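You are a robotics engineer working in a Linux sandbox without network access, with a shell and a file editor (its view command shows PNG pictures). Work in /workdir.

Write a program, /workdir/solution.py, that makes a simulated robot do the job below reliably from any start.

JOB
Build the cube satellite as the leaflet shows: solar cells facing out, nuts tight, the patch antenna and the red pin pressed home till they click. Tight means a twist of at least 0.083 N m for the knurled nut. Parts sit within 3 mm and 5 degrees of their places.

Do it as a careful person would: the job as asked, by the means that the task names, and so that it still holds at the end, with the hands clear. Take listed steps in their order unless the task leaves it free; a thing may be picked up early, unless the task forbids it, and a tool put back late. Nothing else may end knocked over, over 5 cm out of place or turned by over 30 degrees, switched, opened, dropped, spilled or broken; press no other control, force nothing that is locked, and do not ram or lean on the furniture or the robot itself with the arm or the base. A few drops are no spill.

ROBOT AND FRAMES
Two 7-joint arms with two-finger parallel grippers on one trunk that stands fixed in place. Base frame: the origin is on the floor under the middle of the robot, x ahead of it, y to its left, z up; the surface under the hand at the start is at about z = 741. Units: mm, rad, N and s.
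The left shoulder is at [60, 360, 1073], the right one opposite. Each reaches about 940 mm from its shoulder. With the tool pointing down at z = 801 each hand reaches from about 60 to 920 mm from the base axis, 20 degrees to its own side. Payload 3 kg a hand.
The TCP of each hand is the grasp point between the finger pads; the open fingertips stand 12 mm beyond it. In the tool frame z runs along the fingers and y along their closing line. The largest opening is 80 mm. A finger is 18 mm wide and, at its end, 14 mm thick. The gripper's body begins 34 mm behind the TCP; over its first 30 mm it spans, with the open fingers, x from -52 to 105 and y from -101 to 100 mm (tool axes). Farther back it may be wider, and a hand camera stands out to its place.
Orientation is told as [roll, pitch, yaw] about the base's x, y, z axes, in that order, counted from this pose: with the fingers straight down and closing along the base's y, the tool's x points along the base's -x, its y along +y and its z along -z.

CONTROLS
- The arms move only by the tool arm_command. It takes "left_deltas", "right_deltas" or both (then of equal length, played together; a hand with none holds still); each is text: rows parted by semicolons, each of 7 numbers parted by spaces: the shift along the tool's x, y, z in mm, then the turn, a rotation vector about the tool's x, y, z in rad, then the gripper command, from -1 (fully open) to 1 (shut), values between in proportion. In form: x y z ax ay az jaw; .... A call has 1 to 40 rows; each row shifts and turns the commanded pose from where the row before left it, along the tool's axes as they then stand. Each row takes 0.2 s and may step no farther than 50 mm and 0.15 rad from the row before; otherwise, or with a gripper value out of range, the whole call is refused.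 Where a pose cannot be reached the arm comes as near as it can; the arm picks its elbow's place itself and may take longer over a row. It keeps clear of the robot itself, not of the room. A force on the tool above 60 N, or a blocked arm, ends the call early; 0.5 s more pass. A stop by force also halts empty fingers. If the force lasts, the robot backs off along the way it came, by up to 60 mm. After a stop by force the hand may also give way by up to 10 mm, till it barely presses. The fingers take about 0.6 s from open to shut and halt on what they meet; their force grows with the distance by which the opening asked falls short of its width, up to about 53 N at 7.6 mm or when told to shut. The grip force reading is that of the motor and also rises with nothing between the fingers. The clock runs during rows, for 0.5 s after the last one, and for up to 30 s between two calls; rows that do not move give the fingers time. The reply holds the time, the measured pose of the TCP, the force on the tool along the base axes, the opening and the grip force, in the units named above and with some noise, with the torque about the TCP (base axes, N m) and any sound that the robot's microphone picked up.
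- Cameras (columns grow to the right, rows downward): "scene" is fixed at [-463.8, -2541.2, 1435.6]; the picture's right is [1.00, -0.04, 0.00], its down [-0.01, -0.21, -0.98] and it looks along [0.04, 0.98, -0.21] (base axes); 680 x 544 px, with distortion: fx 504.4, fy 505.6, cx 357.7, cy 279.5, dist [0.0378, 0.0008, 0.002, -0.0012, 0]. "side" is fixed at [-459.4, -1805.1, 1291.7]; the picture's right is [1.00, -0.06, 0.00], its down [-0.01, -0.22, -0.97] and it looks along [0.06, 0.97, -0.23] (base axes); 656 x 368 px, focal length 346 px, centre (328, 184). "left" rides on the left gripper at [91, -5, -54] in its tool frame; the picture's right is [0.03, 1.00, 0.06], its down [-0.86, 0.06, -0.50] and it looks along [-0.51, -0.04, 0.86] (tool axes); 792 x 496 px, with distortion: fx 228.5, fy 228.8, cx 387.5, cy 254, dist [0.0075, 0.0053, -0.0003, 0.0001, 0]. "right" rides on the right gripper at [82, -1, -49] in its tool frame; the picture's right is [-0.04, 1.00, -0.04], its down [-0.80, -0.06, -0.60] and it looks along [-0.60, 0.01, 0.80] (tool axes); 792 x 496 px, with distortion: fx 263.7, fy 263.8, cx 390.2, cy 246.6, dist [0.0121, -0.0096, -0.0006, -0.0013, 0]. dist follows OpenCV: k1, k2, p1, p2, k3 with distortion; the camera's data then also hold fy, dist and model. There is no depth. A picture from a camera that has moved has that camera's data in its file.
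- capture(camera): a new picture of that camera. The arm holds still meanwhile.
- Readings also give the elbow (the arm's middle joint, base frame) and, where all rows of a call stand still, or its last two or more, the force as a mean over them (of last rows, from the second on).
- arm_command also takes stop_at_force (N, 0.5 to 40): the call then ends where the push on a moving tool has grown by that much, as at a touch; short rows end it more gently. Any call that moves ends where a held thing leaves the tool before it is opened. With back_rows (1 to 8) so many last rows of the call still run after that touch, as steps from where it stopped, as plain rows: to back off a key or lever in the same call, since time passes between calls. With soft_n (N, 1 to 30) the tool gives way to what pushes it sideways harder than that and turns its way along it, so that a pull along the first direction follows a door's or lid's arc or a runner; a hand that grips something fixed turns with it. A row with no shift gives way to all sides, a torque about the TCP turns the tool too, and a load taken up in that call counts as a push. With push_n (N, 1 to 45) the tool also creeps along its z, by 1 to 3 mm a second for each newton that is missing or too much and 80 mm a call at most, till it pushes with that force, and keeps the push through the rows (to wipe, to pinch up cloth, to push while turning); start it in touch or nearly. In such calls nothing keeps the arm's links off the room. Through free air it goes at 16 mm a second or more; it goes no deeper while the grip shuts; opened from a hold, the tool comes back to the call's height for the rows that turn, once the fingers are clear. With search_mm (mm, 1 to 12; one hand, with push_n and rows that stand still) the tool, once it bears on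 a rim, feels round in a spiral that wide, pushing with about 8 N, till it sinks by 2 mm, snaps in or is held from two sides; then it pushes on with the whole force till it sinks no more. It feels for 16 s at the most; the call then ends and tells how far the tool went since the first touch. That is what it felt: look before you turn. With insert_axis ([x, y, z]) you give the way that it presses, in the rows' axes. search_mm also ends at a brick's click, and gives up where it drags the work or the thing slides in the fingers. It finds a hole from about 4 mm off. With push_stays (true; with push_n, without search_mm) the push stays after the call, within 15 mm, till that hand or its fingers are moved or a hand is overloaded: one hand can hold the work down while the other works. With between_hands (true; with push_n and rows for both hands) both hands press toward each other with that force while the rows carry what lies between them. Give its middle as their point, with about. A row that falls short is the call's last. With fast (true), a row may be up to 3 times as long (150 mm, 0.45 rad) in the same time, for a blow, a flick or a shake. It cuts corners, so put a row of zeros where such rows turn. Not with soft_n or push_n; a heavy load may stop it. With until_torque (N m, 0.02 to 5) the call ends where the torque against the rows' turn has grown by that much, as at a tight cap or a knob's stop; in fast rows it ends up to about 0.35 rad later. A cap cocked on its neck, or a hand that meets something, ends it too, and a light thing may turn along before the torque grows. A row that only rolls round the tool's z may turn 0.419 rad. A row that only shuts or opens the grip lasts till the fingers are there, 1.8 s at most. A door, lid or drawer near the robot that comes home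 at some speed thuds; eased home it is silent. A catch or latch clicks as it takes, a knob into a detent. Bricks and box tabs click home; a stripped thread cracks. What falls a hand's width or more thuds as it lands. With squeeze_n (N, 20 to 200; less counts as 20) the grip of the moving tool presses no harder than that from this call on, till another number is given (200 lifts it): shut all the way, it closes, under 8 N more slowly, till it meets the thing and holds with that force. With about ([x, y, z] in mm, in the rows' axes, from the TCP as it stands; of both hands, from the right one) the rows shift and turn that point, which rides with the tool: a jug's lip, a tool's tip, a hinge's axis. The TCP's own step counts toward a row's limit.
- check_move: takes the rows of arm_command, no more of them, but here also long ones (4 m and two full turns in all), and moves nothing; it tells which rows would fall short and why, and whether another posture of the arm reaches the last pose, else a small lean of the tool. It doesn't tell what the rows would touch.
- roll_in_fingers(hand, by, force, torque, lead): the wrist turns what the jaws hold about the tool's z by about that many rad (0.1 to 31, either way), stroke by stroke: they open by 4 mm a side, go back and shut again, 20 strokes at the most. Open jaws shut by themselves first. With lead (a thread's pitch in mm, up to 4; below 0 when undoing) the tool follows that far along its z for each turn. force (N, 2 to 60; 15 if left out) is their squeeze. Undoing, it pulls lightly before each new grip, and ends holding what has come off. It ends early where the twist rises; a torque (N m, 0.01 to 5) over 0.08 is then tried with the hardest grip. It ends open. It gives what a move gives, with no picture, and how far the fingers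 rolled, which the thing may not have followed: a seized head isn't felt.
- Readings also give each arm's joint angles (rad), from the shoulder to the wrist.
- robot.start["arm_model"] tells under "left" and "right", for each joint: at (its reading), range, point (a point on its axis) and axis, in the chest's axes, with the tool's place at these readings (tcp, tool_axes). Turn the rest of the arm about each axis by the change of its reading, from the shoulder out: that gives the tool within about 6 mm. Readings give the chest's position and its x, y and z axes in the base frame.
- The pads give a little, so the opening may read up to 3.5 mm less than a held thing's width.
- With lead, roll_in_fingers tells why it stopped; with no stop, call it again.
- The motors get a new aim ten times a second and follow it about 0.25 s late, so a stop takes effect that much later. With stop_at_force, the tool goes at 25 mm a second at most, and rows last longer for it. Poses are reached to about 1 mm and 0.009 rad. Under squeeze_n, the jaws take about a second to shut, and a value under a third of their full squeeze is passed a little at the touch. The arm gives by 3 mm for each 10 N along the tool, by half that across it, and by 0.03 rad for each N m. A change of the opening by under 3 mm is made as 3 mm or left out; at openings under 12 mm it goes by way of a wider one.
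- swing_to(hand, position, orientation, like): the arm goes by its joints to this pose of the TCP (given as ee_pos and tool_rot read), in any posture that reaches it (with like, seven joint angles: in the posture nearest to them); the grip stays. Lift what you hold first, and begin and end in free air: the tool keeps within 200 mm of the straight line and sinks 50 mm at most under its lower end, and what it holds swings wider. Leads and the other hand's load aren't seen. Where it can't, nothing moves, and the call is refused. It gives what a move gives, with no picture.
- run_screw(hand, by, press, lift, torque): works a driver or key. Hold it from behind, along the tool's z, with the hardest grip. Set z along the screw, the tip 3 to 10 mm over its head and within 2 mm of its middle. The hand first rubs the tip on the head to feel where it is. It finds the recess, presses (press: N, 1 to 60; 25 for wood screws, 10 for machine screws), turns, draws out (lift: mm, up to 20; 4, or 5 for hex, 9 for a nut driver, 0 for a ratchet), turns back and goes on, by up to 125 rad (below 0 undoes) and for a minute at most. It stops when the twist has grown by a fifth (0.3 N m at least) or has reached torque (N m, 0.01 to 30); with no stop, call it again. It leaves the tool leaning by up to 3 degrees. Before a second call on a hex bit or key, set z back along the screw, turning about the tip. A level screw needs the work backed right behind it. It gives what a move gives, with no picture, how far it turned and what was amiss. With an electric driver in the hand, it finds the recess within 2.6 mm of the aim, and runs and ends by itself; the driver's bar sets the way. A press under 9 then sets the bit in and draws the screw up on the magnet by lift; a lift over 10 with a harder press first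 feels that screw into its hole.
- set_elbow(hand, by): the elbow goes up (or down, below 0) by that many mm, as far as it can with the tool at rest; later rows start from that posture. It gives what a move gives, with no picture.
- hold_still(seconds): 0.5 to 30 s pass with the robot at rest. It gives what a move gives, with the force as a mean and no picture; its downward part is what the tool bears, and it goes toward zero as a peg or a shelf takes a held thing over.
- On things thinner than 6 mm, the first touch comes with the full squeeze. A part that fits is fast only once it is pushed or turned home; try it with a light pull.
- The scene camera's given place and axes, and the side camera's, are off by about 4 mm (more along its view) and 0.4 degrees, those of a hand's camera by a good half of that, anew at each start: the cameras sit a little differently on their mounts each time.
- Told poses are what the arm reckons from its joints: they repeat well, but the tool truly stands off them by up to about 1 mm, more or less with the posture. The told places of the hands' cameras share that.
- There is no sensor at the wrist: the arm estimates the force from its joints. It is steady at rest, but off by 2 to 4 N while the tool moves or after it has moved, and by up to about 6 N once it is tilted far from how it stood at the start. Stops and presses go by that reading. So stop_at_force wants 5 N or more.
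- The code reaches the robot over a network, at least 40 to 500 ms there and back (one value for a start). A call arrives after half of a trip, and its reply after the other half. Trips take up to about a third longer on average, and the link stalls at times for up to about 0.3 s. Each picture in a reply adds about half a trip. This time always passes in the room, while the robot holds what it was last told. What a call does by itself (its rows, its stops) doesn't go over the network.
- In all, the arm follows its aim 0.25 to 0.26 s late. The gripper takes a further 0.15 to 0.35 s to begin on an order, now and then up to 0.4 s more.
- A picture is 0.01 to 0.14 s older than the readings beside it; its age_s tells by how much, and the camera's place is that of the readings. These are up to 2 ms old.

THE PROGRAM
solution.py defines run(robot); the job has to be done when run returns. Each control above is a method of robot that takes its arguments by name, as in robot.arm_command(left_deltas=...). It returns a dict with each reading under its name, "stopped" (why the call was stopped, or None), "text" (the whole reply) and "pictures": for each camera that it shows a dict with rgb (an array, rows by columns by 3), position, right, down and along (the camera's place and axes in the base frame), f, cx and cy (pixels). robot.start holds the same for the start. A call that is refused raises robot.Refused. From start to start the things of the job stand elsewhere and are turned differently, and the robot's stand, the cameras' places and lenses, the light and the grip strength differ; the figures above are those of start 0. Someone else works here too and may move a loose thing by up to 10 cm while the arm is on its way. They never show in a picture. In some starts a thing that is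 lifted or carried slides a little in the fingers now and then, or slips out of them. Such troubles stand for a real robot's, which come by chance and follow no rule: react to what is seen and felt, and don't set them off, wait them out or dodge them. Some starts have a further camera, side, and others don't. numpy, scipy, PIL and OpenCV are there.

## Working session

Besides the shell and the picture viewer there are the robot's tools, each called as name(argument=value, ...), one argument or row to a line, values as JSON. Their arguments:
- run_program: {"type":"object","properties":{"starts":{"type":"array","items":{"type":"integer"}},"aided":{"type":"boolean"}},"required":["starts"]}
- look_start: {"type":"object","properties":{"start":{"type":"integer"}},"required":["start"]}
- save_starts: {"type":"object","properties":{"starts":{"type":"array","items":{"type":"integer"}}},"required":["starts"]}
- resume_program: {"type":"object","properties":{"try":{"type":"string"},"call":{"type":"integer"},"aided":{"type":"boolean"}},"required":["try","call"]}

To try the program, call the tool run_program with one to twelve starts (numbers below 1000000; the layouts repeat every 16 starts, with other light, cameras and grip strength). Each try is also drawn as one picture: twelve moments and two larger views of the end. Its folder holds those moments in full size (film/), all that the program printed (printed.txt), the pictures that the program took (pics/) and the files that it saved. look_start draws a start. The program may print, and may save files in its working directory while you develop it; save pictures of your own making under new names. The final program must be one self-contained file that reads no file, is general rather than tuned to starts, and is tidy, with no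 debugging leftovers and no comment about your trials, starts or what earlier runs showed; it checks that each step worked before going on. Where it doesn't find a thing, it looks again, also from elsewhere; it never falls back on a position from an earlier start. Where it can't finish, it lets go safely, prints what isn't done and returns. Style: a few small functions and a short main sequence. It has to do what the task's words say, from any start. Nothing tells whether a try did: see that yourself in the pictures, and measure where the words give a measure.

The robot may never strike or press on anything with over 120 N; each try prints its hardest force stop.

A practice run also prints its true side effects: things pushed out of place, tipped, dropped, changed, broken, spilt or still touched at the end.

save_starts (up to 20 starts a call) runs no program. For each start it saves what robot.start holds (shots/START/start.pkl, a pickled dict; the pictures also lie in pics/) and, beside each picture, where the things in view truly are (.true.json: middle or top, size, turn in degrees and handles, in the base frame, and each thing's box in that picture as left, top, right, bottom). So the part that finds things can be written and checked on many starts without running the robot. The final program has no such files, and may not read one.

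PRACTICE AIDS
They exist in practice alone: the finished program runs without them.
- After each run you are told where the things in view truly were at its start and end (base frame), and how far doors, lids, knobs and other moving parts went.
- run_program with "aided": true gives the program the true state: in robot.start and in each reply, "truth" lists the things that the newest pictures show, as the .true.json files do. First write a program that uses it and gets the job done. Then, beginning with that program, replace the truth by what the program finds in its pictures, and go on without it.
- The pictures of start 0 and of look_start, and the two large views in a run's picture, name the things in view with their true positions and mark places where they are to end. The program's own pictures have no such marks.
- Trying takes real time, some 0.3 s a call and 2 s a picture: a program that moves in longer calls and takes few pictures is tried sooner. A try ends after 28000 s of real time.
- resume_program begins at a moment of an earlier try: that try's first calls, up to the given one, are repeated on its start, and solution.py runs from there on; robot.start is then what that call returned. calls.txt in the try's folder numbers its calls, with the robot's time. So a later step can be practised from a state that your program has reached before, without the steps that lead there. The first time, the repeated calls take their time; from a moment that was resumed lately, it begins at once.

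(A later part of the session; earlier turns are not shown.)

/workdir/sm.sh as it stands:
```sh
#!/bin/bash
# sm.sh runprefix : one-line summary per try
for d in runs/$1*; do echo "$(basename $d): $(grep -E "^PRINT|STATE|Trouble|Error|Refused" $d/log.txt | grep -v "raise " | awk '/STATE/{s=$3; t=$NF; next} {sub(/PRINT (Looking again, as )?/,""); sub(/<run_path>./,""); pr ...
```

run_program(
  starts=[68,79,80,81,82,83,84,85,86,87,88,89],
  aided=true,
)

```text
start 68: the program ran to its end; ended at 1915 s after 819 calls; force stops 0; side effects: none; picture: runs/040_start68/film.png
truly, at the start (base frame, mm): satellite frame middle [668.0, 68.0, 792.0], turned 22.0 degrees; battery board middle [735.0, 299.0, 750.0], turned 101.0 degrees; spacer bar middle [765.0, -185.0, 749.0], turned 128.0 degrees; spacer bar middle [769.0, -242.0, 749.0], turned -1.0 degrees; computer board middle [724.0, 412.0, 750.0], turned -169.0 degrees; spacer bar middle [831.0, -268.0, 749.0], turned 130.0 degrees; spacer bar middle [861.0, -296.0, 749.0], turned 105.0 degrees; radio board middle [598.0, 287.0, 743.0], turned 76.0 degrees; antenna deck middle [600.0, 404.0, 759.0], turned 51.0 degrees; solar panel middle [752.0, -47.0, 781.0], turned -73.0 degrees; solar panel middle [784.0, -38.0, 781.0], turned -73.0 degrees; solar panel middle [815.0, -28.0, 781.0], turned -73.0 degrees; solar panel middle [846.0, -19.0, 781.0], turned -73.0 degrees; knurled nut middle [722.0, -246.0, 744.0], turned 103.0 degrees; knurled nut middle [740.0, -301.0, 744.0], turned -123.0 degrees; knurled nut middle [767.0, -337.0, 744.0], turned 2.0 degrees
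truly, at the end (base frame, mm): satellite frame middle [626.0, 114.0, 792.0], turned -74.0 degrees; battery board middle [626.0, 114.0, 766.0], turned -74.0 degrees; computer board middle [626.0, 114.0, 794.0], turned -74.0 degrees; spacer bar middle [617.0, 144.0, 796.0], turned 106.0 degrees; antenna deck middle [626.0, 114.0, 833.0], turned -74.0 degrees; solar panel middle [583.0, 101.0, 792.0], turned -74.0 degrees; solar panel middle [613.0, 156.0, 792.0], turned -164.0 degrees; solar panel middle [638.0, 72.0, 792.0], turned 16.0 degrees; knurled nut middle [644.0, 152.0, 847.0], turned -23.0 degrees; knurled nut middle [665.0, 93.0, 847.0], turned 70.0 degrees; knurled nut middle [590.0, 136.0, 847.0], turned -121.0 degrees; knurled nut middle [611.0, 78.0, 847.0], turned 157.0 degrees; patch antenna middle [626.0, 114.0, 856.0], turned -74.0 degrees; safety pin middle [594.0, 104.0, 848.0], turned 15.0 degrees; pink kit tray middle [671.0, 361.0, 738.0], turned -90.0 degrees
done

start 79: the program ran to its end; ended at 1836 s after 794 calls; force stops 0; side effects: none; picture: runs/040_start79/film.png
truly, at the start (base frame, mm): satellite frame middle [626.0, -137.0, 807.0], turned 1.0 degrees; battery board middle [845.0, -327.0, 763.0], turned 172.0 degrees; spacer bar middle [771.0, 307.0, 762.0], turned -80.0 degrees; spacer bar middle [821.0, 287.0, 762.0], turned 128.0 degrees; computer board middle [817.0, -501.0, 763.0], turned -97.0 degrees; spacer bar middle [854.0, 253.0, 762.0], turned 155.0 degrees; spacer bar middle [886.0, 213.0, 762.0], turned -5.0 degrees; radio board middle [708.0, -467.0, 757.0], turned -16.0 degrees; antenna deck middle [674.0, -326.0, 773.0], turned -41.0 degrees; solar panel middle [784.0, -123.0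, 795.0], turned -97.0 degrees; solar panel middle [818.0, -127.0, 795.0], turned -97.0 degrees; solar panel middle [851.0, -131.0, 795.0], turned -97.0 degrees; solar panel middle [885.0, -135.0, 795.0], turned -97.0 degrees; knurled nut middle [727.0, 243.0, 757.0], turned -154.0 degrees; knurled nut middle [764.0, 208.0, 757.0], turned -17.0 degrees; knurled nut middle [786.0, 183.0, 757.0], turned 165.0 degrees
truly, at the end (base frame, mm): satellite frame middle [652.0, 86.0, 807.0], turned 30.0 degrees; battery board middle [652.0, 86.0, 780.0], turned 30.0 degrees; spacer bar middle [625.0, 70.0, 782.0], turned -150.0 degrees; spacer bar middle [678.0, 106.0, 782.0], turned 30.0 degrees; computer board middle [653.0, 86.0, 810.0], turned 30.0 degrees; spacer bar middle [624.0, 70.0, 811.0], turned -151.0 degrees; spacer bar middle [679.0, 106.0, 811.0], turned 30.0 degrees; radio board middle [653.0, 86.0, 832.0], turned 30.0 degrees; antenna deck middle [652.0, 86.0, 850.0], turned 30.0 degrees; solar panel middle [630.0, 126.0, 807.0], turned -150.0 degrees; solar panel middle [612.0, 63.0, 807.0], turned -60.0 degrees; solar panel middle [675.0, 46.0, 807.0], turned 30.0 degrees; solar panel middle [692.0, 109.0, 807.0], turned 120.0 degrees; knurled nut middle [610.0, 96.0, 864.0], turned 140.0 degrees; knurled nut middle [664.0, 131.0, 864.0], turned -81.0 degrees; knurled nut middle [639.0, 45.0, 864.0], turned 114.0 degrees
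done

start 80: the program ran to its end; ended at 2002 s after 878 calls; force stops 0; side effects: none; picture: runs/040_start80/film.png
truly, at the start (base frame, mm): satellite frame middle [645.0, -115.0, 804.0], turned 92.0 degrees; battery board middle [829.0, 164.0, 759.0], turned -17.0 degrees; spacer bar middle [718.0, -256.0, 759.0], turned -68.0 degrees; spacer bar middle [726.0, -283.0, 759.0], turned -68.0 degrees; computer board middle [681.0, 295.0, 759.0], turned 168.0 degrees; spacer bar middle [731.0, -333.0, 759.0], turned 94.0 degrees; spacer bar middle [702.0, -382.0, 759.0], turned 117.0 degrees; radio board middle [675.0, 128.0, 753.0], turned 116.0 degrees; antenna deck middle [812.0, 284.0, 769.0], turned 80.0 degrees; solar panel middle [818.0, -105.0, 792.0], turned -99.0 degrees; solar panel middle [852.0, -110.0, 792.0], turned -99.0 degrees; solar panel middle [886.0, -116.0, 792.0], turned -99.0 degrees; solar panel middle [919.0, -121.0, 792.0], turned -99.0 degrees; knurled nut middle [654.0, -253.0, 754.0], turned -36.0 degrees; knurled nut middle [642.0, -310.0, 754.0], turned 131.0 degrees; knurled nut middle [663.0, -342.0, 754.0], turned -165.0 degrees
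truly, at the end (base frame, mm): satellite frame middle [642.0, -96.0, 804.0], turned 85.0 degrees; battery board middle [642.0, -96.0, 777.0], turned 85.0 degrees; spacer bar middle [641.0, -63.0, 778.0], turned -95.0 degrees; spacer bar middle [639.0, -128.0, 807.0], turned -95.0 degrees; computer board middle [642.0, -96.0, 806.0], turned 85.0 degrees; spacer bar middle [641.0, -64.0, 807.0], turned 85.0 degrees; spacer bar middle [640.0, -128.0, 778.0], turned 85.0 degrees; radio board middle [642.0, -96.0, 829.0], turned 85.0 degrees; antenna deck middle [642.0, -96.0, 847.0], turned 85.0 degrees; solar panel middle [646.0, -50.0, 804.0], turned 175.0 degrees; solar panel middle [597.0, -92.0, 803.0], turned -95.0 degrees; solar panel middle [639.0, -142.0, 804.0], turned -5.0 degrees; solar panel middle [688.0, -100.0, 803.0], turned 85.0 degrees; knurled nut middle [612.0, -61.0, 861.0], turned -76.0 degrees; knurled nut middle [610.0, -126.0, 861.0], turned 104.0 degrees; knurled nut middle [669.0, -131.0, 861.0], turned 173.0 degrees
done

start 81: the program ran to its end; ended at 948 s after 396 calls; force stops 0; side effects: none; picture: runs/040_start81/film.png
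truly, at the start (base frame, mm): satellite frame middle [641.0, 29.0, 812.0], turned -172.0 degrees; battery board middle [814.0, 366.0, 768.0], turned 49.0 degrees; spacer bar middle [734.0, -137.0, 767.0], turned -72.0 degrees; spacer bar middle [743.0, -183.0, 767.0], turned -98.0 degrees; computer board middle [777.0, 506.0, 768.0], turned -169.0 degrees; spacer bar middle [782.0, -231.0, 767.0], turned 111.0 degrees; spacer bar middle [769.0, -269.0, 767.0], turned 128.0 degrees; radio board middle [700.0, 311.0, 761.0], turned -114.0 degrees; antenna deck middle [670.0, 446.0, 777.0], turned -69.0 degrees; solar panel middle [798.0, 31.0, 800.0], turned -86.0 degrees; solar panel middle [832.0, 33.0, 800.0], turned -86.0 degrees; solar panel middle [866.0, 35.0, 800.0], turned -86.0 degrees; solar panel middle [901.0, 38.0, 800.0], turned -86.0 degrees; knurled nut middle [680.0, -147.0, 761.0], turned -99.0 degrees; knurled nut middle [670.0, -204.0, 761.0], turned -104.0 degrees; knurled nut middle [704.0, -237.0, 761.0], turned 151.0 degrees
truly, at the end (base frame, mm): satellite frame middle [640.0, -29.0, 812.0], turned -172.0 degrees; battery board middle [641.0, -29.0, 785.0], turned -172.0 degrees; spacer bar middle [672.0, -24.0, 786.0], turned 9.0 degrees; spacer bar middle [609.0, -37.0, 786.0], turned 8.0 degrees; computer board middle [640.0, -29.0, 814.0], turned -172.0 degrees; spacer bar middle [609.0, -37.0, 816.0], turned -171.0 degrees; spacer bar middle [672.0, -24.0, 816.0], turned -172.0 degrees; radio board middle [640.0, -29.0, 837.0], turned -172.0 degrees; antenna deck middle [640.0, -28.0, 856.0], turned -172.0 degrees; solar panel middle [633.0, 17.0, 812.0], turned -171.0 degrees; solar panel middle [595.0, -35.0, 812.0], turned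 -81.0 degrees; solar panel middle [647.0, -74.0, 812.0], turned 8.0 degrees; solar panel middle [686.0, -22.0, 812.0], turned 98.0 degrees; knurled nut middle [613.0, -67.0, 873.0], turned 89.0 degrees; knurled nut middle [677.0, -53.0, 873.0], turned 144.0 degrees; knurled nut middle [668.0, 5.0, 873.0], turned -21.0 degrees
done

start 82: the program ran to its end; ended at 931 s after 421 calls; force stops 0; side effects: none; picture: runs/040_start82/film.png
truly, at the start (base frame, mm): satellite frame middle [837.0, 9.0, 797.0], turned -30.0 degrees; battery board middle [873.0, 294.0, 754.0], turned -13.0 degrees; spacer bar middle [809.0, -275.0, 753.0], turned 68.0 degrees; spacer bar middle [810.0, -304.0, 753.0], turned -116.0 degrees; computer board middle [857.0, 419.0, 754.0], turned -151.0 degrees; spacer bar middle [815.0, -338.0, 753.0], turned -109.0 degrees; spacer bar middle [800.0, -401.0, 753.0], turned -147.0 degrees; radio board middle [770.0, 246.0, 747.0], turned 104.0 degrees; antenna deck middle [741.0, 400.0, 763.0], turned 93.0 degrees; solar panel middle [707.0, -152.0, 785.0], turned -100.0 degrees; solar panel middle [740.0, -158.0, 785.0], turned -100.0 degrees; solar panel middle [773.0, -164.0, 785.0], turned -100.0 degrees; solar panel middle [806.0, -169.0, 785.0], turned -100.0 degrees; knurled nut middle [749.0, -239.0, 748.0], turned 167.0 degrees; knurled nut middle [711.0, -315.0, 748.0], turned -73.0 degrees; knurled nut middle [736.0, -338.0, 748.0], turned 24.0 degrees
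truly, at the end (base frame, mm): satellite frame middle [640.0, -10.0, 797.0], turned 0.0 degrees; battery board middle [639.0, -10.0, 771.0], turned 0.0 degrees; spacer bar middle [608.0, -10.0, 801.0], turned -180.0 degrees; spacer bar middle [672.0, -6.0, 772.0], turned -180.0 degrees; computer board middle [640.0, -10.0, 799.0], turned 0.0 degrees; spacer bar middle [672.0, -6.0, 801.0], turned -180.0 degrees; spacer bar middle [608.0, -10.0, 772.0], turned 0.0 degrees; radio board middle [640.0, -10.0, 822.0], turned 0.0 degrees; antenna deck middle [640.0, -10.0, 840.0], turned 0.0 degrees; solar panel middle [639.0, -55.0, 797.0], turned 0.0 degrees; solar panel middle [639.0, 35.0, 797.0], turned -180.0 degrees; solar panel middle [594.0, -10.0, 797.0], turned -90.0 degrees; solar panel middle [685.0, -10.0, 797.0], turned 90.0 degrees; knurled nut middle [671.0, -35.0, 857.0], turned 167.0 degrees; knurled nut middle [608.0, 19.0, 857.0], turned -73.0 degrees; knurled nut middle [608.0, -39.0, 857.0], turned 26.0 degrees
done

start 83: the program ran to its end; ended at 1641 s after 564 calls; force stops 0; side effects: none; picture: runs/040_start83/film.png
truly, at the start (base frame, mm): satellite frame middle [782.0, 80.0, 809.0], turned -107.0 degrees; battery board middle [788.0, -414.0, 765.0], turned -172.0 degrees; spacer bar middle [792.0, 275.0, 765.0], turned 147.0 degrees; spacer bar middle [755.0, 303.0, 765.0], turned -180.0 degrees; computer board middle [789.0, -287.0, 765.0], turned 130.0 degrees; spacer bar middle [713.0, 297.0, 765.0], turned -21.0 degrees; spacer bar middle [659.0, 287.0, 765.0], turned -180.0 degrees; radio board middle [646.0, -399.0, 759.0], turned -42.0 degrees; antenna deck middle [668.0, -274.0, 775.0],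 turned -93.0 degrees; solar panel middle [732.0, -65.0, 797.0], turned -101.0 degrees; solar panel middle [765.0, -72.0, 797.0], turned -101.0 degrees; solar panel middle [798.0, -79.0, 797.0], turned -101.0 degrees; solar panel middle [831.0, -85.0, 797.0], turned -101.0 degrees; knurled nut middle [800.0, 349.0, 760.0], turned 58.0 degrees; knurled nut middle [753.0, 365.0, 760.0], turned -104.0 degrees; knurled nut middle [700.0, 354.0, 760.0], turned -12.0 degrees
truly, at the end (base frame, mm): satellite frame middle [650.0, 90.0, 809.0], turned -92.0 degrees; battery board middle [651.0, 89.0, 782.0], turned -92.0 degrees; computer board middle [651.0, 90.0, 811.0], turned -92.0 degrees; radio board middle [651.0, 90.0, 833.0], turned -91.0 degrees; antenna deck middle [650.0, 90.0, 851.0], turned -91.0 degrees; solar panel middle [605.0, 91.0, 808.0], turned -92.0 degrees; solar panel middle [649.0, 45.0, 808.0], turned -1.0 degrees; solar panel middle [651.0, 135.0, 808.0], turned 178.0 degrees; solar panel middle [695.0, 89.0, 808.0], turned 88.0 degrees; knurled nut middle [624.0, 59.0, 869.0], turned -57.0 degrees; knurled nut middle [682.0, 57.0, 869.0], turned 165.0 degrees; knurled nut middle [622.0, 122.0, 869.0], turned 30.0 degrees; knurled nut middle [680.0, 121.0, 869.0], turned -166.0 degrees; patch antenna middle [650.0, 90.0, 875.0], turned -1.0 degrees; safety pin middle [615.0, 91.0, 866.0], turned -144.0 degrees
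done

start 84: the program ran to its end; ended at 850 s after 372 calls; force stops 0; side effects: none; picture: runs/040_start84/film.png
truly, at the start (base frame, mm): satellite frame middle [668.0, 68.0, 792.0], turned 22.0 degrees; battery board middle [735.0, 299.0, 750.0], turned 101.0 degrees; spacer bar middle [765.0, -185.0, 749.0], turned 128.0 degrees; spacer bar middle [769.0, -242.0, 749.0], turned -1.0 degrees; computer board middle [724.0, 412.0, 750.0], turned -169.0 degrees; spacer bar middle [831.0, -268.0, 749.0], turned 130.0 degrees; spacer bar middle [861.0, -296.0, 749.0], turned 105.0 degrees; radio board middle [598.0, 287.0, 743.0], turned 76.0 degrees; antenna deck middle [600.0, 404.0, 759.0], turned 51.0 degrees; solar panel middle [752.0, -47.0, 781.0], turned -73.0 degrees; solar panel middle [784.0, -38.0, 781.0], turned -73.0 degrees; solar panel middle [815.0, -28.0, 781.0], turned -73.0 degrees; solar panel middle [846.0, -19.0, 781.0], turned -73.0 degrees; knurled nut middle [722.0, -246.0, 744.0], turned 103.0 degrees; knurled nut middle [740.0, -301.0, 744.0], turned -123.0 degrees; knurled nut middle [767.0, -337.0, 744.0], turned 2.0 degrees
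truly, at the end (base frame, mm): satellite frame middle [620.0, 99.0, 792.0], turned 7.0 degrees; battery board middle [620.0, 99.0, 766.0], turned 7.0 degrees; spacer bar middle [650.0, 106.0, 768.0], turned -173.0 degrees; computer board middle [620.0, 99.0, 795.0], turned 7.0 degrees; spacer bar middle [589.0, 95.0, 796.0], turned -173.0 degrees; radio board middle [620.0, 99.0, 816.0], turned 7.0 degrees; antenna deck middle [620.0, 98.0, 833.0], turned 7.0 degrees; solar panel middle [626.0, 55.0, 792.0], turned 7.0 degrees; solar panel middle [615.0, 143.0, 792.0], turned -173.0 degrees; solar panel middle [577.0, 94.0, 792.0], turned -83.0 degrees; knurled nut middle [586.0, 123.0, 852.0], turned 109.0 degrees; knurled nut middle [647.0, 134.0, 852.0], turned 94.0 degrees; knurled nut middle [593.0, 67.0, 852.0], turned 12.0 degrees; knurled nut middle [654.0, 78.0, 852.0], turned -21.0 degrees; patch antenna middle [620.0, 98.0, 856.0], turned 7.0 degrees; safety pin middle [624.0, 65.0, 848.0], turned -165.0 degrees
done

start 85: the program ran to its end; ended at 1539 s after 588 calls; force stops 0; side effects: none; picture: runs/040_start85/film.png
truly, at the start (base frame, mm): satellite frame middle [705.0, 78.0, 812.0], turned -111.0 degrees; battery board middle [791.0, 274.0, 768.0], turned 91.0 degrees; spacer bar middle [780.0, -252.0, 767.0], turned 78.0 degrees; spacer bar middle [790.0, -285.0, 767.0], turned 88.0 degrees; computer board middle [646.0, 391.0, 768.0], turned -179.0 degrees; spacer bar middle [785.0, -324.0, 767.0], turned 73.0 degrees; spacer bar middle [800.0, -367.0, 767.0], turned 101.0 degrees; radio board middle [659.0, 270.0, 762.0], turned -27.0 degrees; antenna deck middle [771.0, 393.0, 778.0], turned 66.0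 degrees; solar panel middle [761.0, -71.0, 801.0], turned -93.0 degrees; solar panel middle [795.0, -73.0, 801.0], turned -93.0 degrees; solar panel middle [829.0, -75.0, 801.0], turned -93.0 degrees; solar panel middle [863.0, -77.0, 801.0], turned -93.0 degrees; knurled nut middle [718.0, -216.0, 762.0], turned 132.0 degrees; knurled nut middle [700.0, -260.0, 762.0], turned 116.0 degrees; knurled nut middle [707.0, -307.0, 762.0], turned 43.0 degrees
truly, at the end (base frame, mm): satellite frame middle [651.0, 68.0, 812.0], turned -80.0 degrees; battery board middle [651.0, 68.0, 786.0], turned -79.0 degrees; spacer bar middle [645.0, 100.0, 816.0], turned 100.0 degrees; spacer bar middle [661.0, 37.0, 816.0], turned -79.0 degrees; computer board middle [651.0, 68.0, 815.0], turned -80.0 degrees; spacer bar middle [646.0, 100.0, 787.0], turned -80.0 degrees; spacer bar middle [660.0, 37.0, 787.0], turned -80.0 degrees; radio board middle [652.0, 68.0, 838.0], turned -80.0 degrees; antenna deck middle [651.0, 68.0, 856.0], turned -80.0 degrees; solar panel middle [606.0, 60.0, 812.0], turned -80.0 degrees; solar panel middle [659.0, 22.0, 812.0], turned 10.0 degrees; solar panel middle [643.0, 113.0, 812.0], turned -170.0 degrees; solar panel middle [697.0, 76.0, 812.0], turned 100.0 degrees; knurled nut middle [690.0, 42.0, 874.0], turned 52.0 degrees; knurled nut middle [674.0, 105.0, 874.0], turned 36.0 degrees; knurled nut middle [632.0, 32.0, 874.0], turned -177.0 degrees
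done

start 86: the program ran to its end; ended at 1171 s after 488 calls; force stops 0; side effects: none; picture: runs/040_start86/film.png
truly, at the start (base frame, mm): satellite frame middle [688.0, 39.0, 809.0], turned -88.0 degrees; battery board middle [886.0, 323.0, 767.0], turned -74.0 degrees; spacer bar middle [830.0, -350.0, 767.0], turned 102.0 degrees; spacer bar middle [809.0, -387.0, 767.0], turned 66.0 degrees; computer board middle [889.0, 186.0, 767.0], turned -55.0 degrees; spacer bar middle [782.0, -433.0, 767.0], turned -88.0 degrees; spacer bar middle [805.0, -471.0, 767.0], turned -55.0 degrees; radio board middle [747.0, 202.0, 761.0], turned -33.0 degrees; antenna deck middle [764.0, 367.0, 776.0], turned -2.0 degrees; solar panel middle [715.0, -170.0, 798.0], turned -94.0 degrees; solar panel middle [747.0, -172.0, 798.0], turned -94.0 degrees; solar panel middle [780.0, -174.0, 798.0], turned -94.0 degrees; solar panel middle [812.0, -177.0, 798.0], turned -94.0 degrees; knurled nut middle [762.0, -332.0, 762.0], turned -23.0 degrees; knurled nut middle [750.0, -363.0, 762.0], turned 69.0 degrees; knurled nut middle [737.0, -391.0, 762.0], turned 107.0 degrees
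truly, at the end (base frame, mm): satellite frame middle [680.0, 10.0, 809.0], turned -105.0 degrees; battery board middle [680.0, 10.0, 784.0], turned -105.0 degrees; spacer bar middle [688.0, 40.0, 812.0], turned -105.0 degrees; spacer bar middle [688.0, 40.0, 785.0], turned -105.0 degrees; computer board middle [680.0, 10.0, 811.0], turned -105.0 degrees; spacer bar middle [675.0, -20.0, 812.0], turned 75.0 degrees; spacer bar middle [675.0, -20.0, 785.0], turned 75.0 degrees; radio board middle [680.0, 10.0, 833.0], turned -105.0 degrees; antenna deck middle [679.0, 10.0, 850.0], turned -105.0 degrees; solar panel middle [638.0, 22.0, 809.0], turned -105.0 degrees; solar panel middle [669.0, -32.0, 809.0], turned -15.0 degrees; solar panel middle [691.0, 52.0, 809.0], turned 165.0 degrees; solar panel middle [722.0, -1.0, 809.0], turned 75.0 degrees; knurled nut middle [648.0, -13.0, 867.0], turned -160.0 degrees; knurled nut middle [702.0, -27.0, 867.0], turned -36.0 degrees; knurled nut middle [715.0, 33.0, 867.0], turned 3.0 degrees
done

start 87: the program ran to its end; ended at 963 s after 372 calls; force stops 0; side effects: none; picture: runs/040_start87/film.png
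truly, at the start (base frame, mm): satellite frame middle [631.0, -86.0, 799.0], turned 95.0 degrees; battery board middle [661.0, 323.0, 756.0], turned -1.0 degrees; spacer bar middle [772.0, -315.0, 756.0], turned -109.0 degrees; spacer bar middle [741.0, -334.0, 756.0], turned 54.0 degrees; computer board middle [814.0, 192.0, 756.0], turned 31.0 degrees; spacer bar middle [749.0, -372.0, 756.0], turned 87.0 degrees; spacer bar middle [734.0, -421.0, 756.0], turned 50.0 degrees; radio board middle [684.0, 164.0, 750.0], turned -176.0 degrees; antenna deck middle [790.0, 310.0, 765.0], turned 59.0 degrees; solar panel middle [816.0, -54.0, 787.0], turned -108.0 degrees; solar panel middle [847.0, -64.0, 787.0], turned -108.0 degrees; solar panel middle [878.0, -74.0, 787.0], turned -108.0 degrees; solar panel middle [910.0, -84.0, 787.0], turned -108.0 degrees; knurled nut middle [695.0, -298.0, 751.0], turned -40.0 degrees; knurled nut middle [669.0, -309.0, 751.0], turned -7.0 degrees; knurled nut middle [689.0, -363.0, 751.0], turned 106.0 degrees
truly, at the end (base frame, mm): satellite frame middle [651.0, -28.0, 799.0], turned 80.0 degrees; battery board middle [651.0, -28.0, 773.0], turned 80.0 degrees; spacer bar middle [653.0, 3.0, 802.0], turned -100.0 degrees; computer board middle [651.0, -28.0, 801.0], turned 80.0 degrees; radio board middle [651.0, -28.0, 823.0], turned 80.0 degrees; antenna deck middle [650.0, -28.0, 841.0], turned 80.0 degrees; solar panel middle [658.0, 16.0, 799.0], turned 170.0 degrees; solar panel middle [607.0, -21.0, 799.0], turned -100.0 degrees; solar panel middle [643.0, -72.0, 799.0], turned -10.0 degrees; solar panel middle [695.0, -36.0, 799.0], turned 80.0 degrees; knurled nut middle [680.0, -2.0, 858.0], turned 40.0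 degrees; knurled nut middle [617.0, -54.0, 858.0], turned 72.0 degrees; knurled nut middle [673.0, -64.0, 858.0], turned -171.0 degrees; knurled nut middle [624.0, 8.0, 858.0], turned -133.0 degrees; patch antenna middle [650.0, -28.0, 864.0], turned -10.0 degrees; safety pin middle [684.0, -34.0, 855.0], turned -149.0 degrees
done

start 88: the program ran to its end; ended at 907 s after 378 calls; force stops 0; side effects: none; picture: runs/040_start88/film.png
truly, at the start (base frame, mm): satellite frame middle [786.0, 24.0, 803.0], turned 88.0 degrees; battery board middle [777.0, 229.0, 758.0], turned 73.0 degrees; spacer bar middle [801.0, -257.0, 757.0], turned -72.0 degrees; spacer bar middle [798.0, -313.0, 757.0], turned 105.0 degrees; computer board middle [663.0, 411.0, 758.0], turned 68.0 degrees; spacer bar middle [765.0, -348.0, 757.0], turned 90.0 degrees; spacer bar middle [795.0, -393.0, 757.0], turned 80.0 degrees; radio board middle [627.0, 267.0, 751.0], turned 145.0 degrees; antenna deck middle [806.0, 380.0, 768.0], turned -101.0 degrees; solar panel middle [803.0, -131.0, 791.0], turned -69.0 degrees; solar panel middle [836.0, -119.0, 791.0], turned -69.0 degrees; solar panel middle [868.0, -107.0, 791.0], turned -69.0 degrees; solar panel middle [900.0, -94.0, 791.0], turned -69.0 degrees; knurled nut middle [730.0, -256.0, 752.0], turned 71.0 degrees; knurled nut middle [734.0, -292.0, 752.0], turned 123.0 degrees; knurled nut middle [707.0, -333.0, 752.0], turned -35.0 degrees
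truly, at the end (base frame, mm): satellite frame middle [661.0, 21.0, 803.0], turned 103.0 degrees; battery board middle [660.0, 21.0, 776.0], turned 103.0 degrees; spacer bar middle [650.0, 52.0, 807.0], turned -77.0 degrees; spacer bar middle [650.0, 52.0, 777.0], turned 103.0 degrees; computer board middle [661.0, 21.0, 806.0], turned 103.0 degrees; spacer bar middle [669.0, -11.0, 807.0], turned 103.0 degrees; spacer bar middle [668.0, -11.0, 777.0], turned 103.0 degrees; radio board middle [661.0, 20.0, 829.0], turned 103.0 degrees; antenna deck middle [661.0, 20.0, 847.0], turned 103.0 degrees; solar panel middle [651.0, 66.0, 803.0], turned -167.0 degrees; solar panel middle [616.0, 10.0, 803.0], turned -77.0 degrees; solar panel middle [672.0, -25.0, 803.0], turned 13.0 degrees; solar panel middle [706.0, 31.0, 803.0], turned 103.0 degrees; knurled nut middle [679.0, 58.0, 865.0], turned 174.0 degrees; knurled nut middle [697.0, -4.0, 865.0], turned -134.0 degrees; knurled nut middle [621.0, 45.0, 865.0], turned 69.0 degrees
done

start 89: the program ran to its end; ended at 962 s after 430 calls; force stops 0; side effects: none; picture: runs/040_start89/film.png
truly, at the start (base frame, mm): satellite frame middle [668.0, -30.0, 799.0], turned -138.0 degrees; battery board middle [821.0, 232.0, 754.0], turned 103.0 degrees; spacer bar middle [851.0, -318.0, 753.0], turned 110.0 degrees; spacer bar middle [865.0, -360.0, 753.0], turned 91.0 degrees; computer board middle [688.0, 375.0, 754.0], turned -58.0 degrees; spacer bar middle [830.0, -399.0, 753.0], turned 89.0 degrees; spacer bar middle [822.0, -445.0, 753.0], turned 123.0 degrees; radio board middle [692.0, 229.0, 747.0], turned -86.0 degrees; antenna deck middle [846.0, 389.0, 764.0], turned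 -55.0 degrees; solar panel middle [804.0, -186.0, 787.0], turned -98.0 degrees; solar panel middle [839.0, -191.0, 787.0], turned -98.0 degrees; solar panel middle [873.0, -196.0, 787.0], turned -98.0 degrees; solar panel middle [907.0, -200.0, 787.0], turned -98.0 degrees; knurled nut middle [796.0, -293.0, 748.0], turned -28.0 degrees; knurled nut middle [767.0, -350.0, 748.0], turned 14.0 degrees; knurled nut middle [774.0, -399.0, 748.0], turned -45.0 degrees
truly, at the end (base frame, mm): satellite frame middle [668.0, -32.0, 799.0], turned -137.0 degrees; battery board middle [668.0, -32.0, 772.0], turned -137.0 degrees; spacer bar middle [647.0, -57.0, 803.0], turned 43.0 degrees; spacer bar middle [692.0, -10.0, 803.0], turned -137.0 degrees; computer board middle [668.0, -32.0, 801.0], turned -137.0 degrees; spacer bar middle [647.0, -56.0, 773.0], turned -137.0 degrees; spacer bar middle [692.0, -10.0, 773.0], turned -136.0 degrees; radio board middle [668.0, -31.0, 824.0], turned -137.0 degrees; antenna deck middle [668.0, -31.0, 843.0], turned -137.0 degrees; solar panel middle [636.0, 3.0, 799.0], turned -137.0 degrees; solar panel middle [634.0, -64.0, 799.0], turned -47.0 degrees; solar panel middle [702.0, 0.0, 799.0], turned 133.0 degrees; solar panel middle [699.0, -66.0, 799.0], turned 43.0 degrees; knurled nut middle [626.0, -35.0, 861.0], turned -86.0 degrees; knurled nut middle [667.0, -78.0, 861.0], turned -123.0 degrees; knurled nut middle [672.0, 12.0, 861.0], turned 149.0 degrees
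done
```

```bash
cd /workdir; ./sm.sh 040 | cut -c1-220 | head -120
```

```text
040_start68: [step12] Trouble: the frame is not where it was expected; [step14] Trouble: the frame is not where it was expected; [step15] Trouble: the red pin is not where it was expected; [step17] done; real 3653
040_start79: [step17] done; real 3951
040_start80: [step17] done; real 3820
040_start81: [step14] Trouble: the knurled nut is not where it was expected; [step17] done; real 1535
040_start82: [step2] Trouble: a thing slipped from the fingers; [step15] Trouble: the red pin is not in the fingers; [step15] Trouble: the arm did not get to its goal; [step15] Trouble: the arm did not get to its goal; [
040_start83: [arranged] UPSET; [step5] Trouble: there is no radio board to be taken; [step5] Trouble: there is no radio board to be taken; [step13] Trouble: the knurled nut is not where it was expected; [step15] Trouble:
040_start84: [step17] done; real 1316
040_start85: [arranged] UPSET; [step3] Trouble: the spacer bar is not where it was expected; [step3] Trouble: the spacer bar does not go in; [step14] Trouble: there is no way to take the knurled nut; [step17] done; real 
040_start86: [arranged] UPSET; [step14] Trouble: the knurled nut is not where it was expected; [step17] done; real 1687
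040_start87: [step17] done; real 1271
040_start88: [step17] done; real 1253
040_start89: [survey] Trouble: the red pin is not where it was expected; [step17] done; real 1471
```

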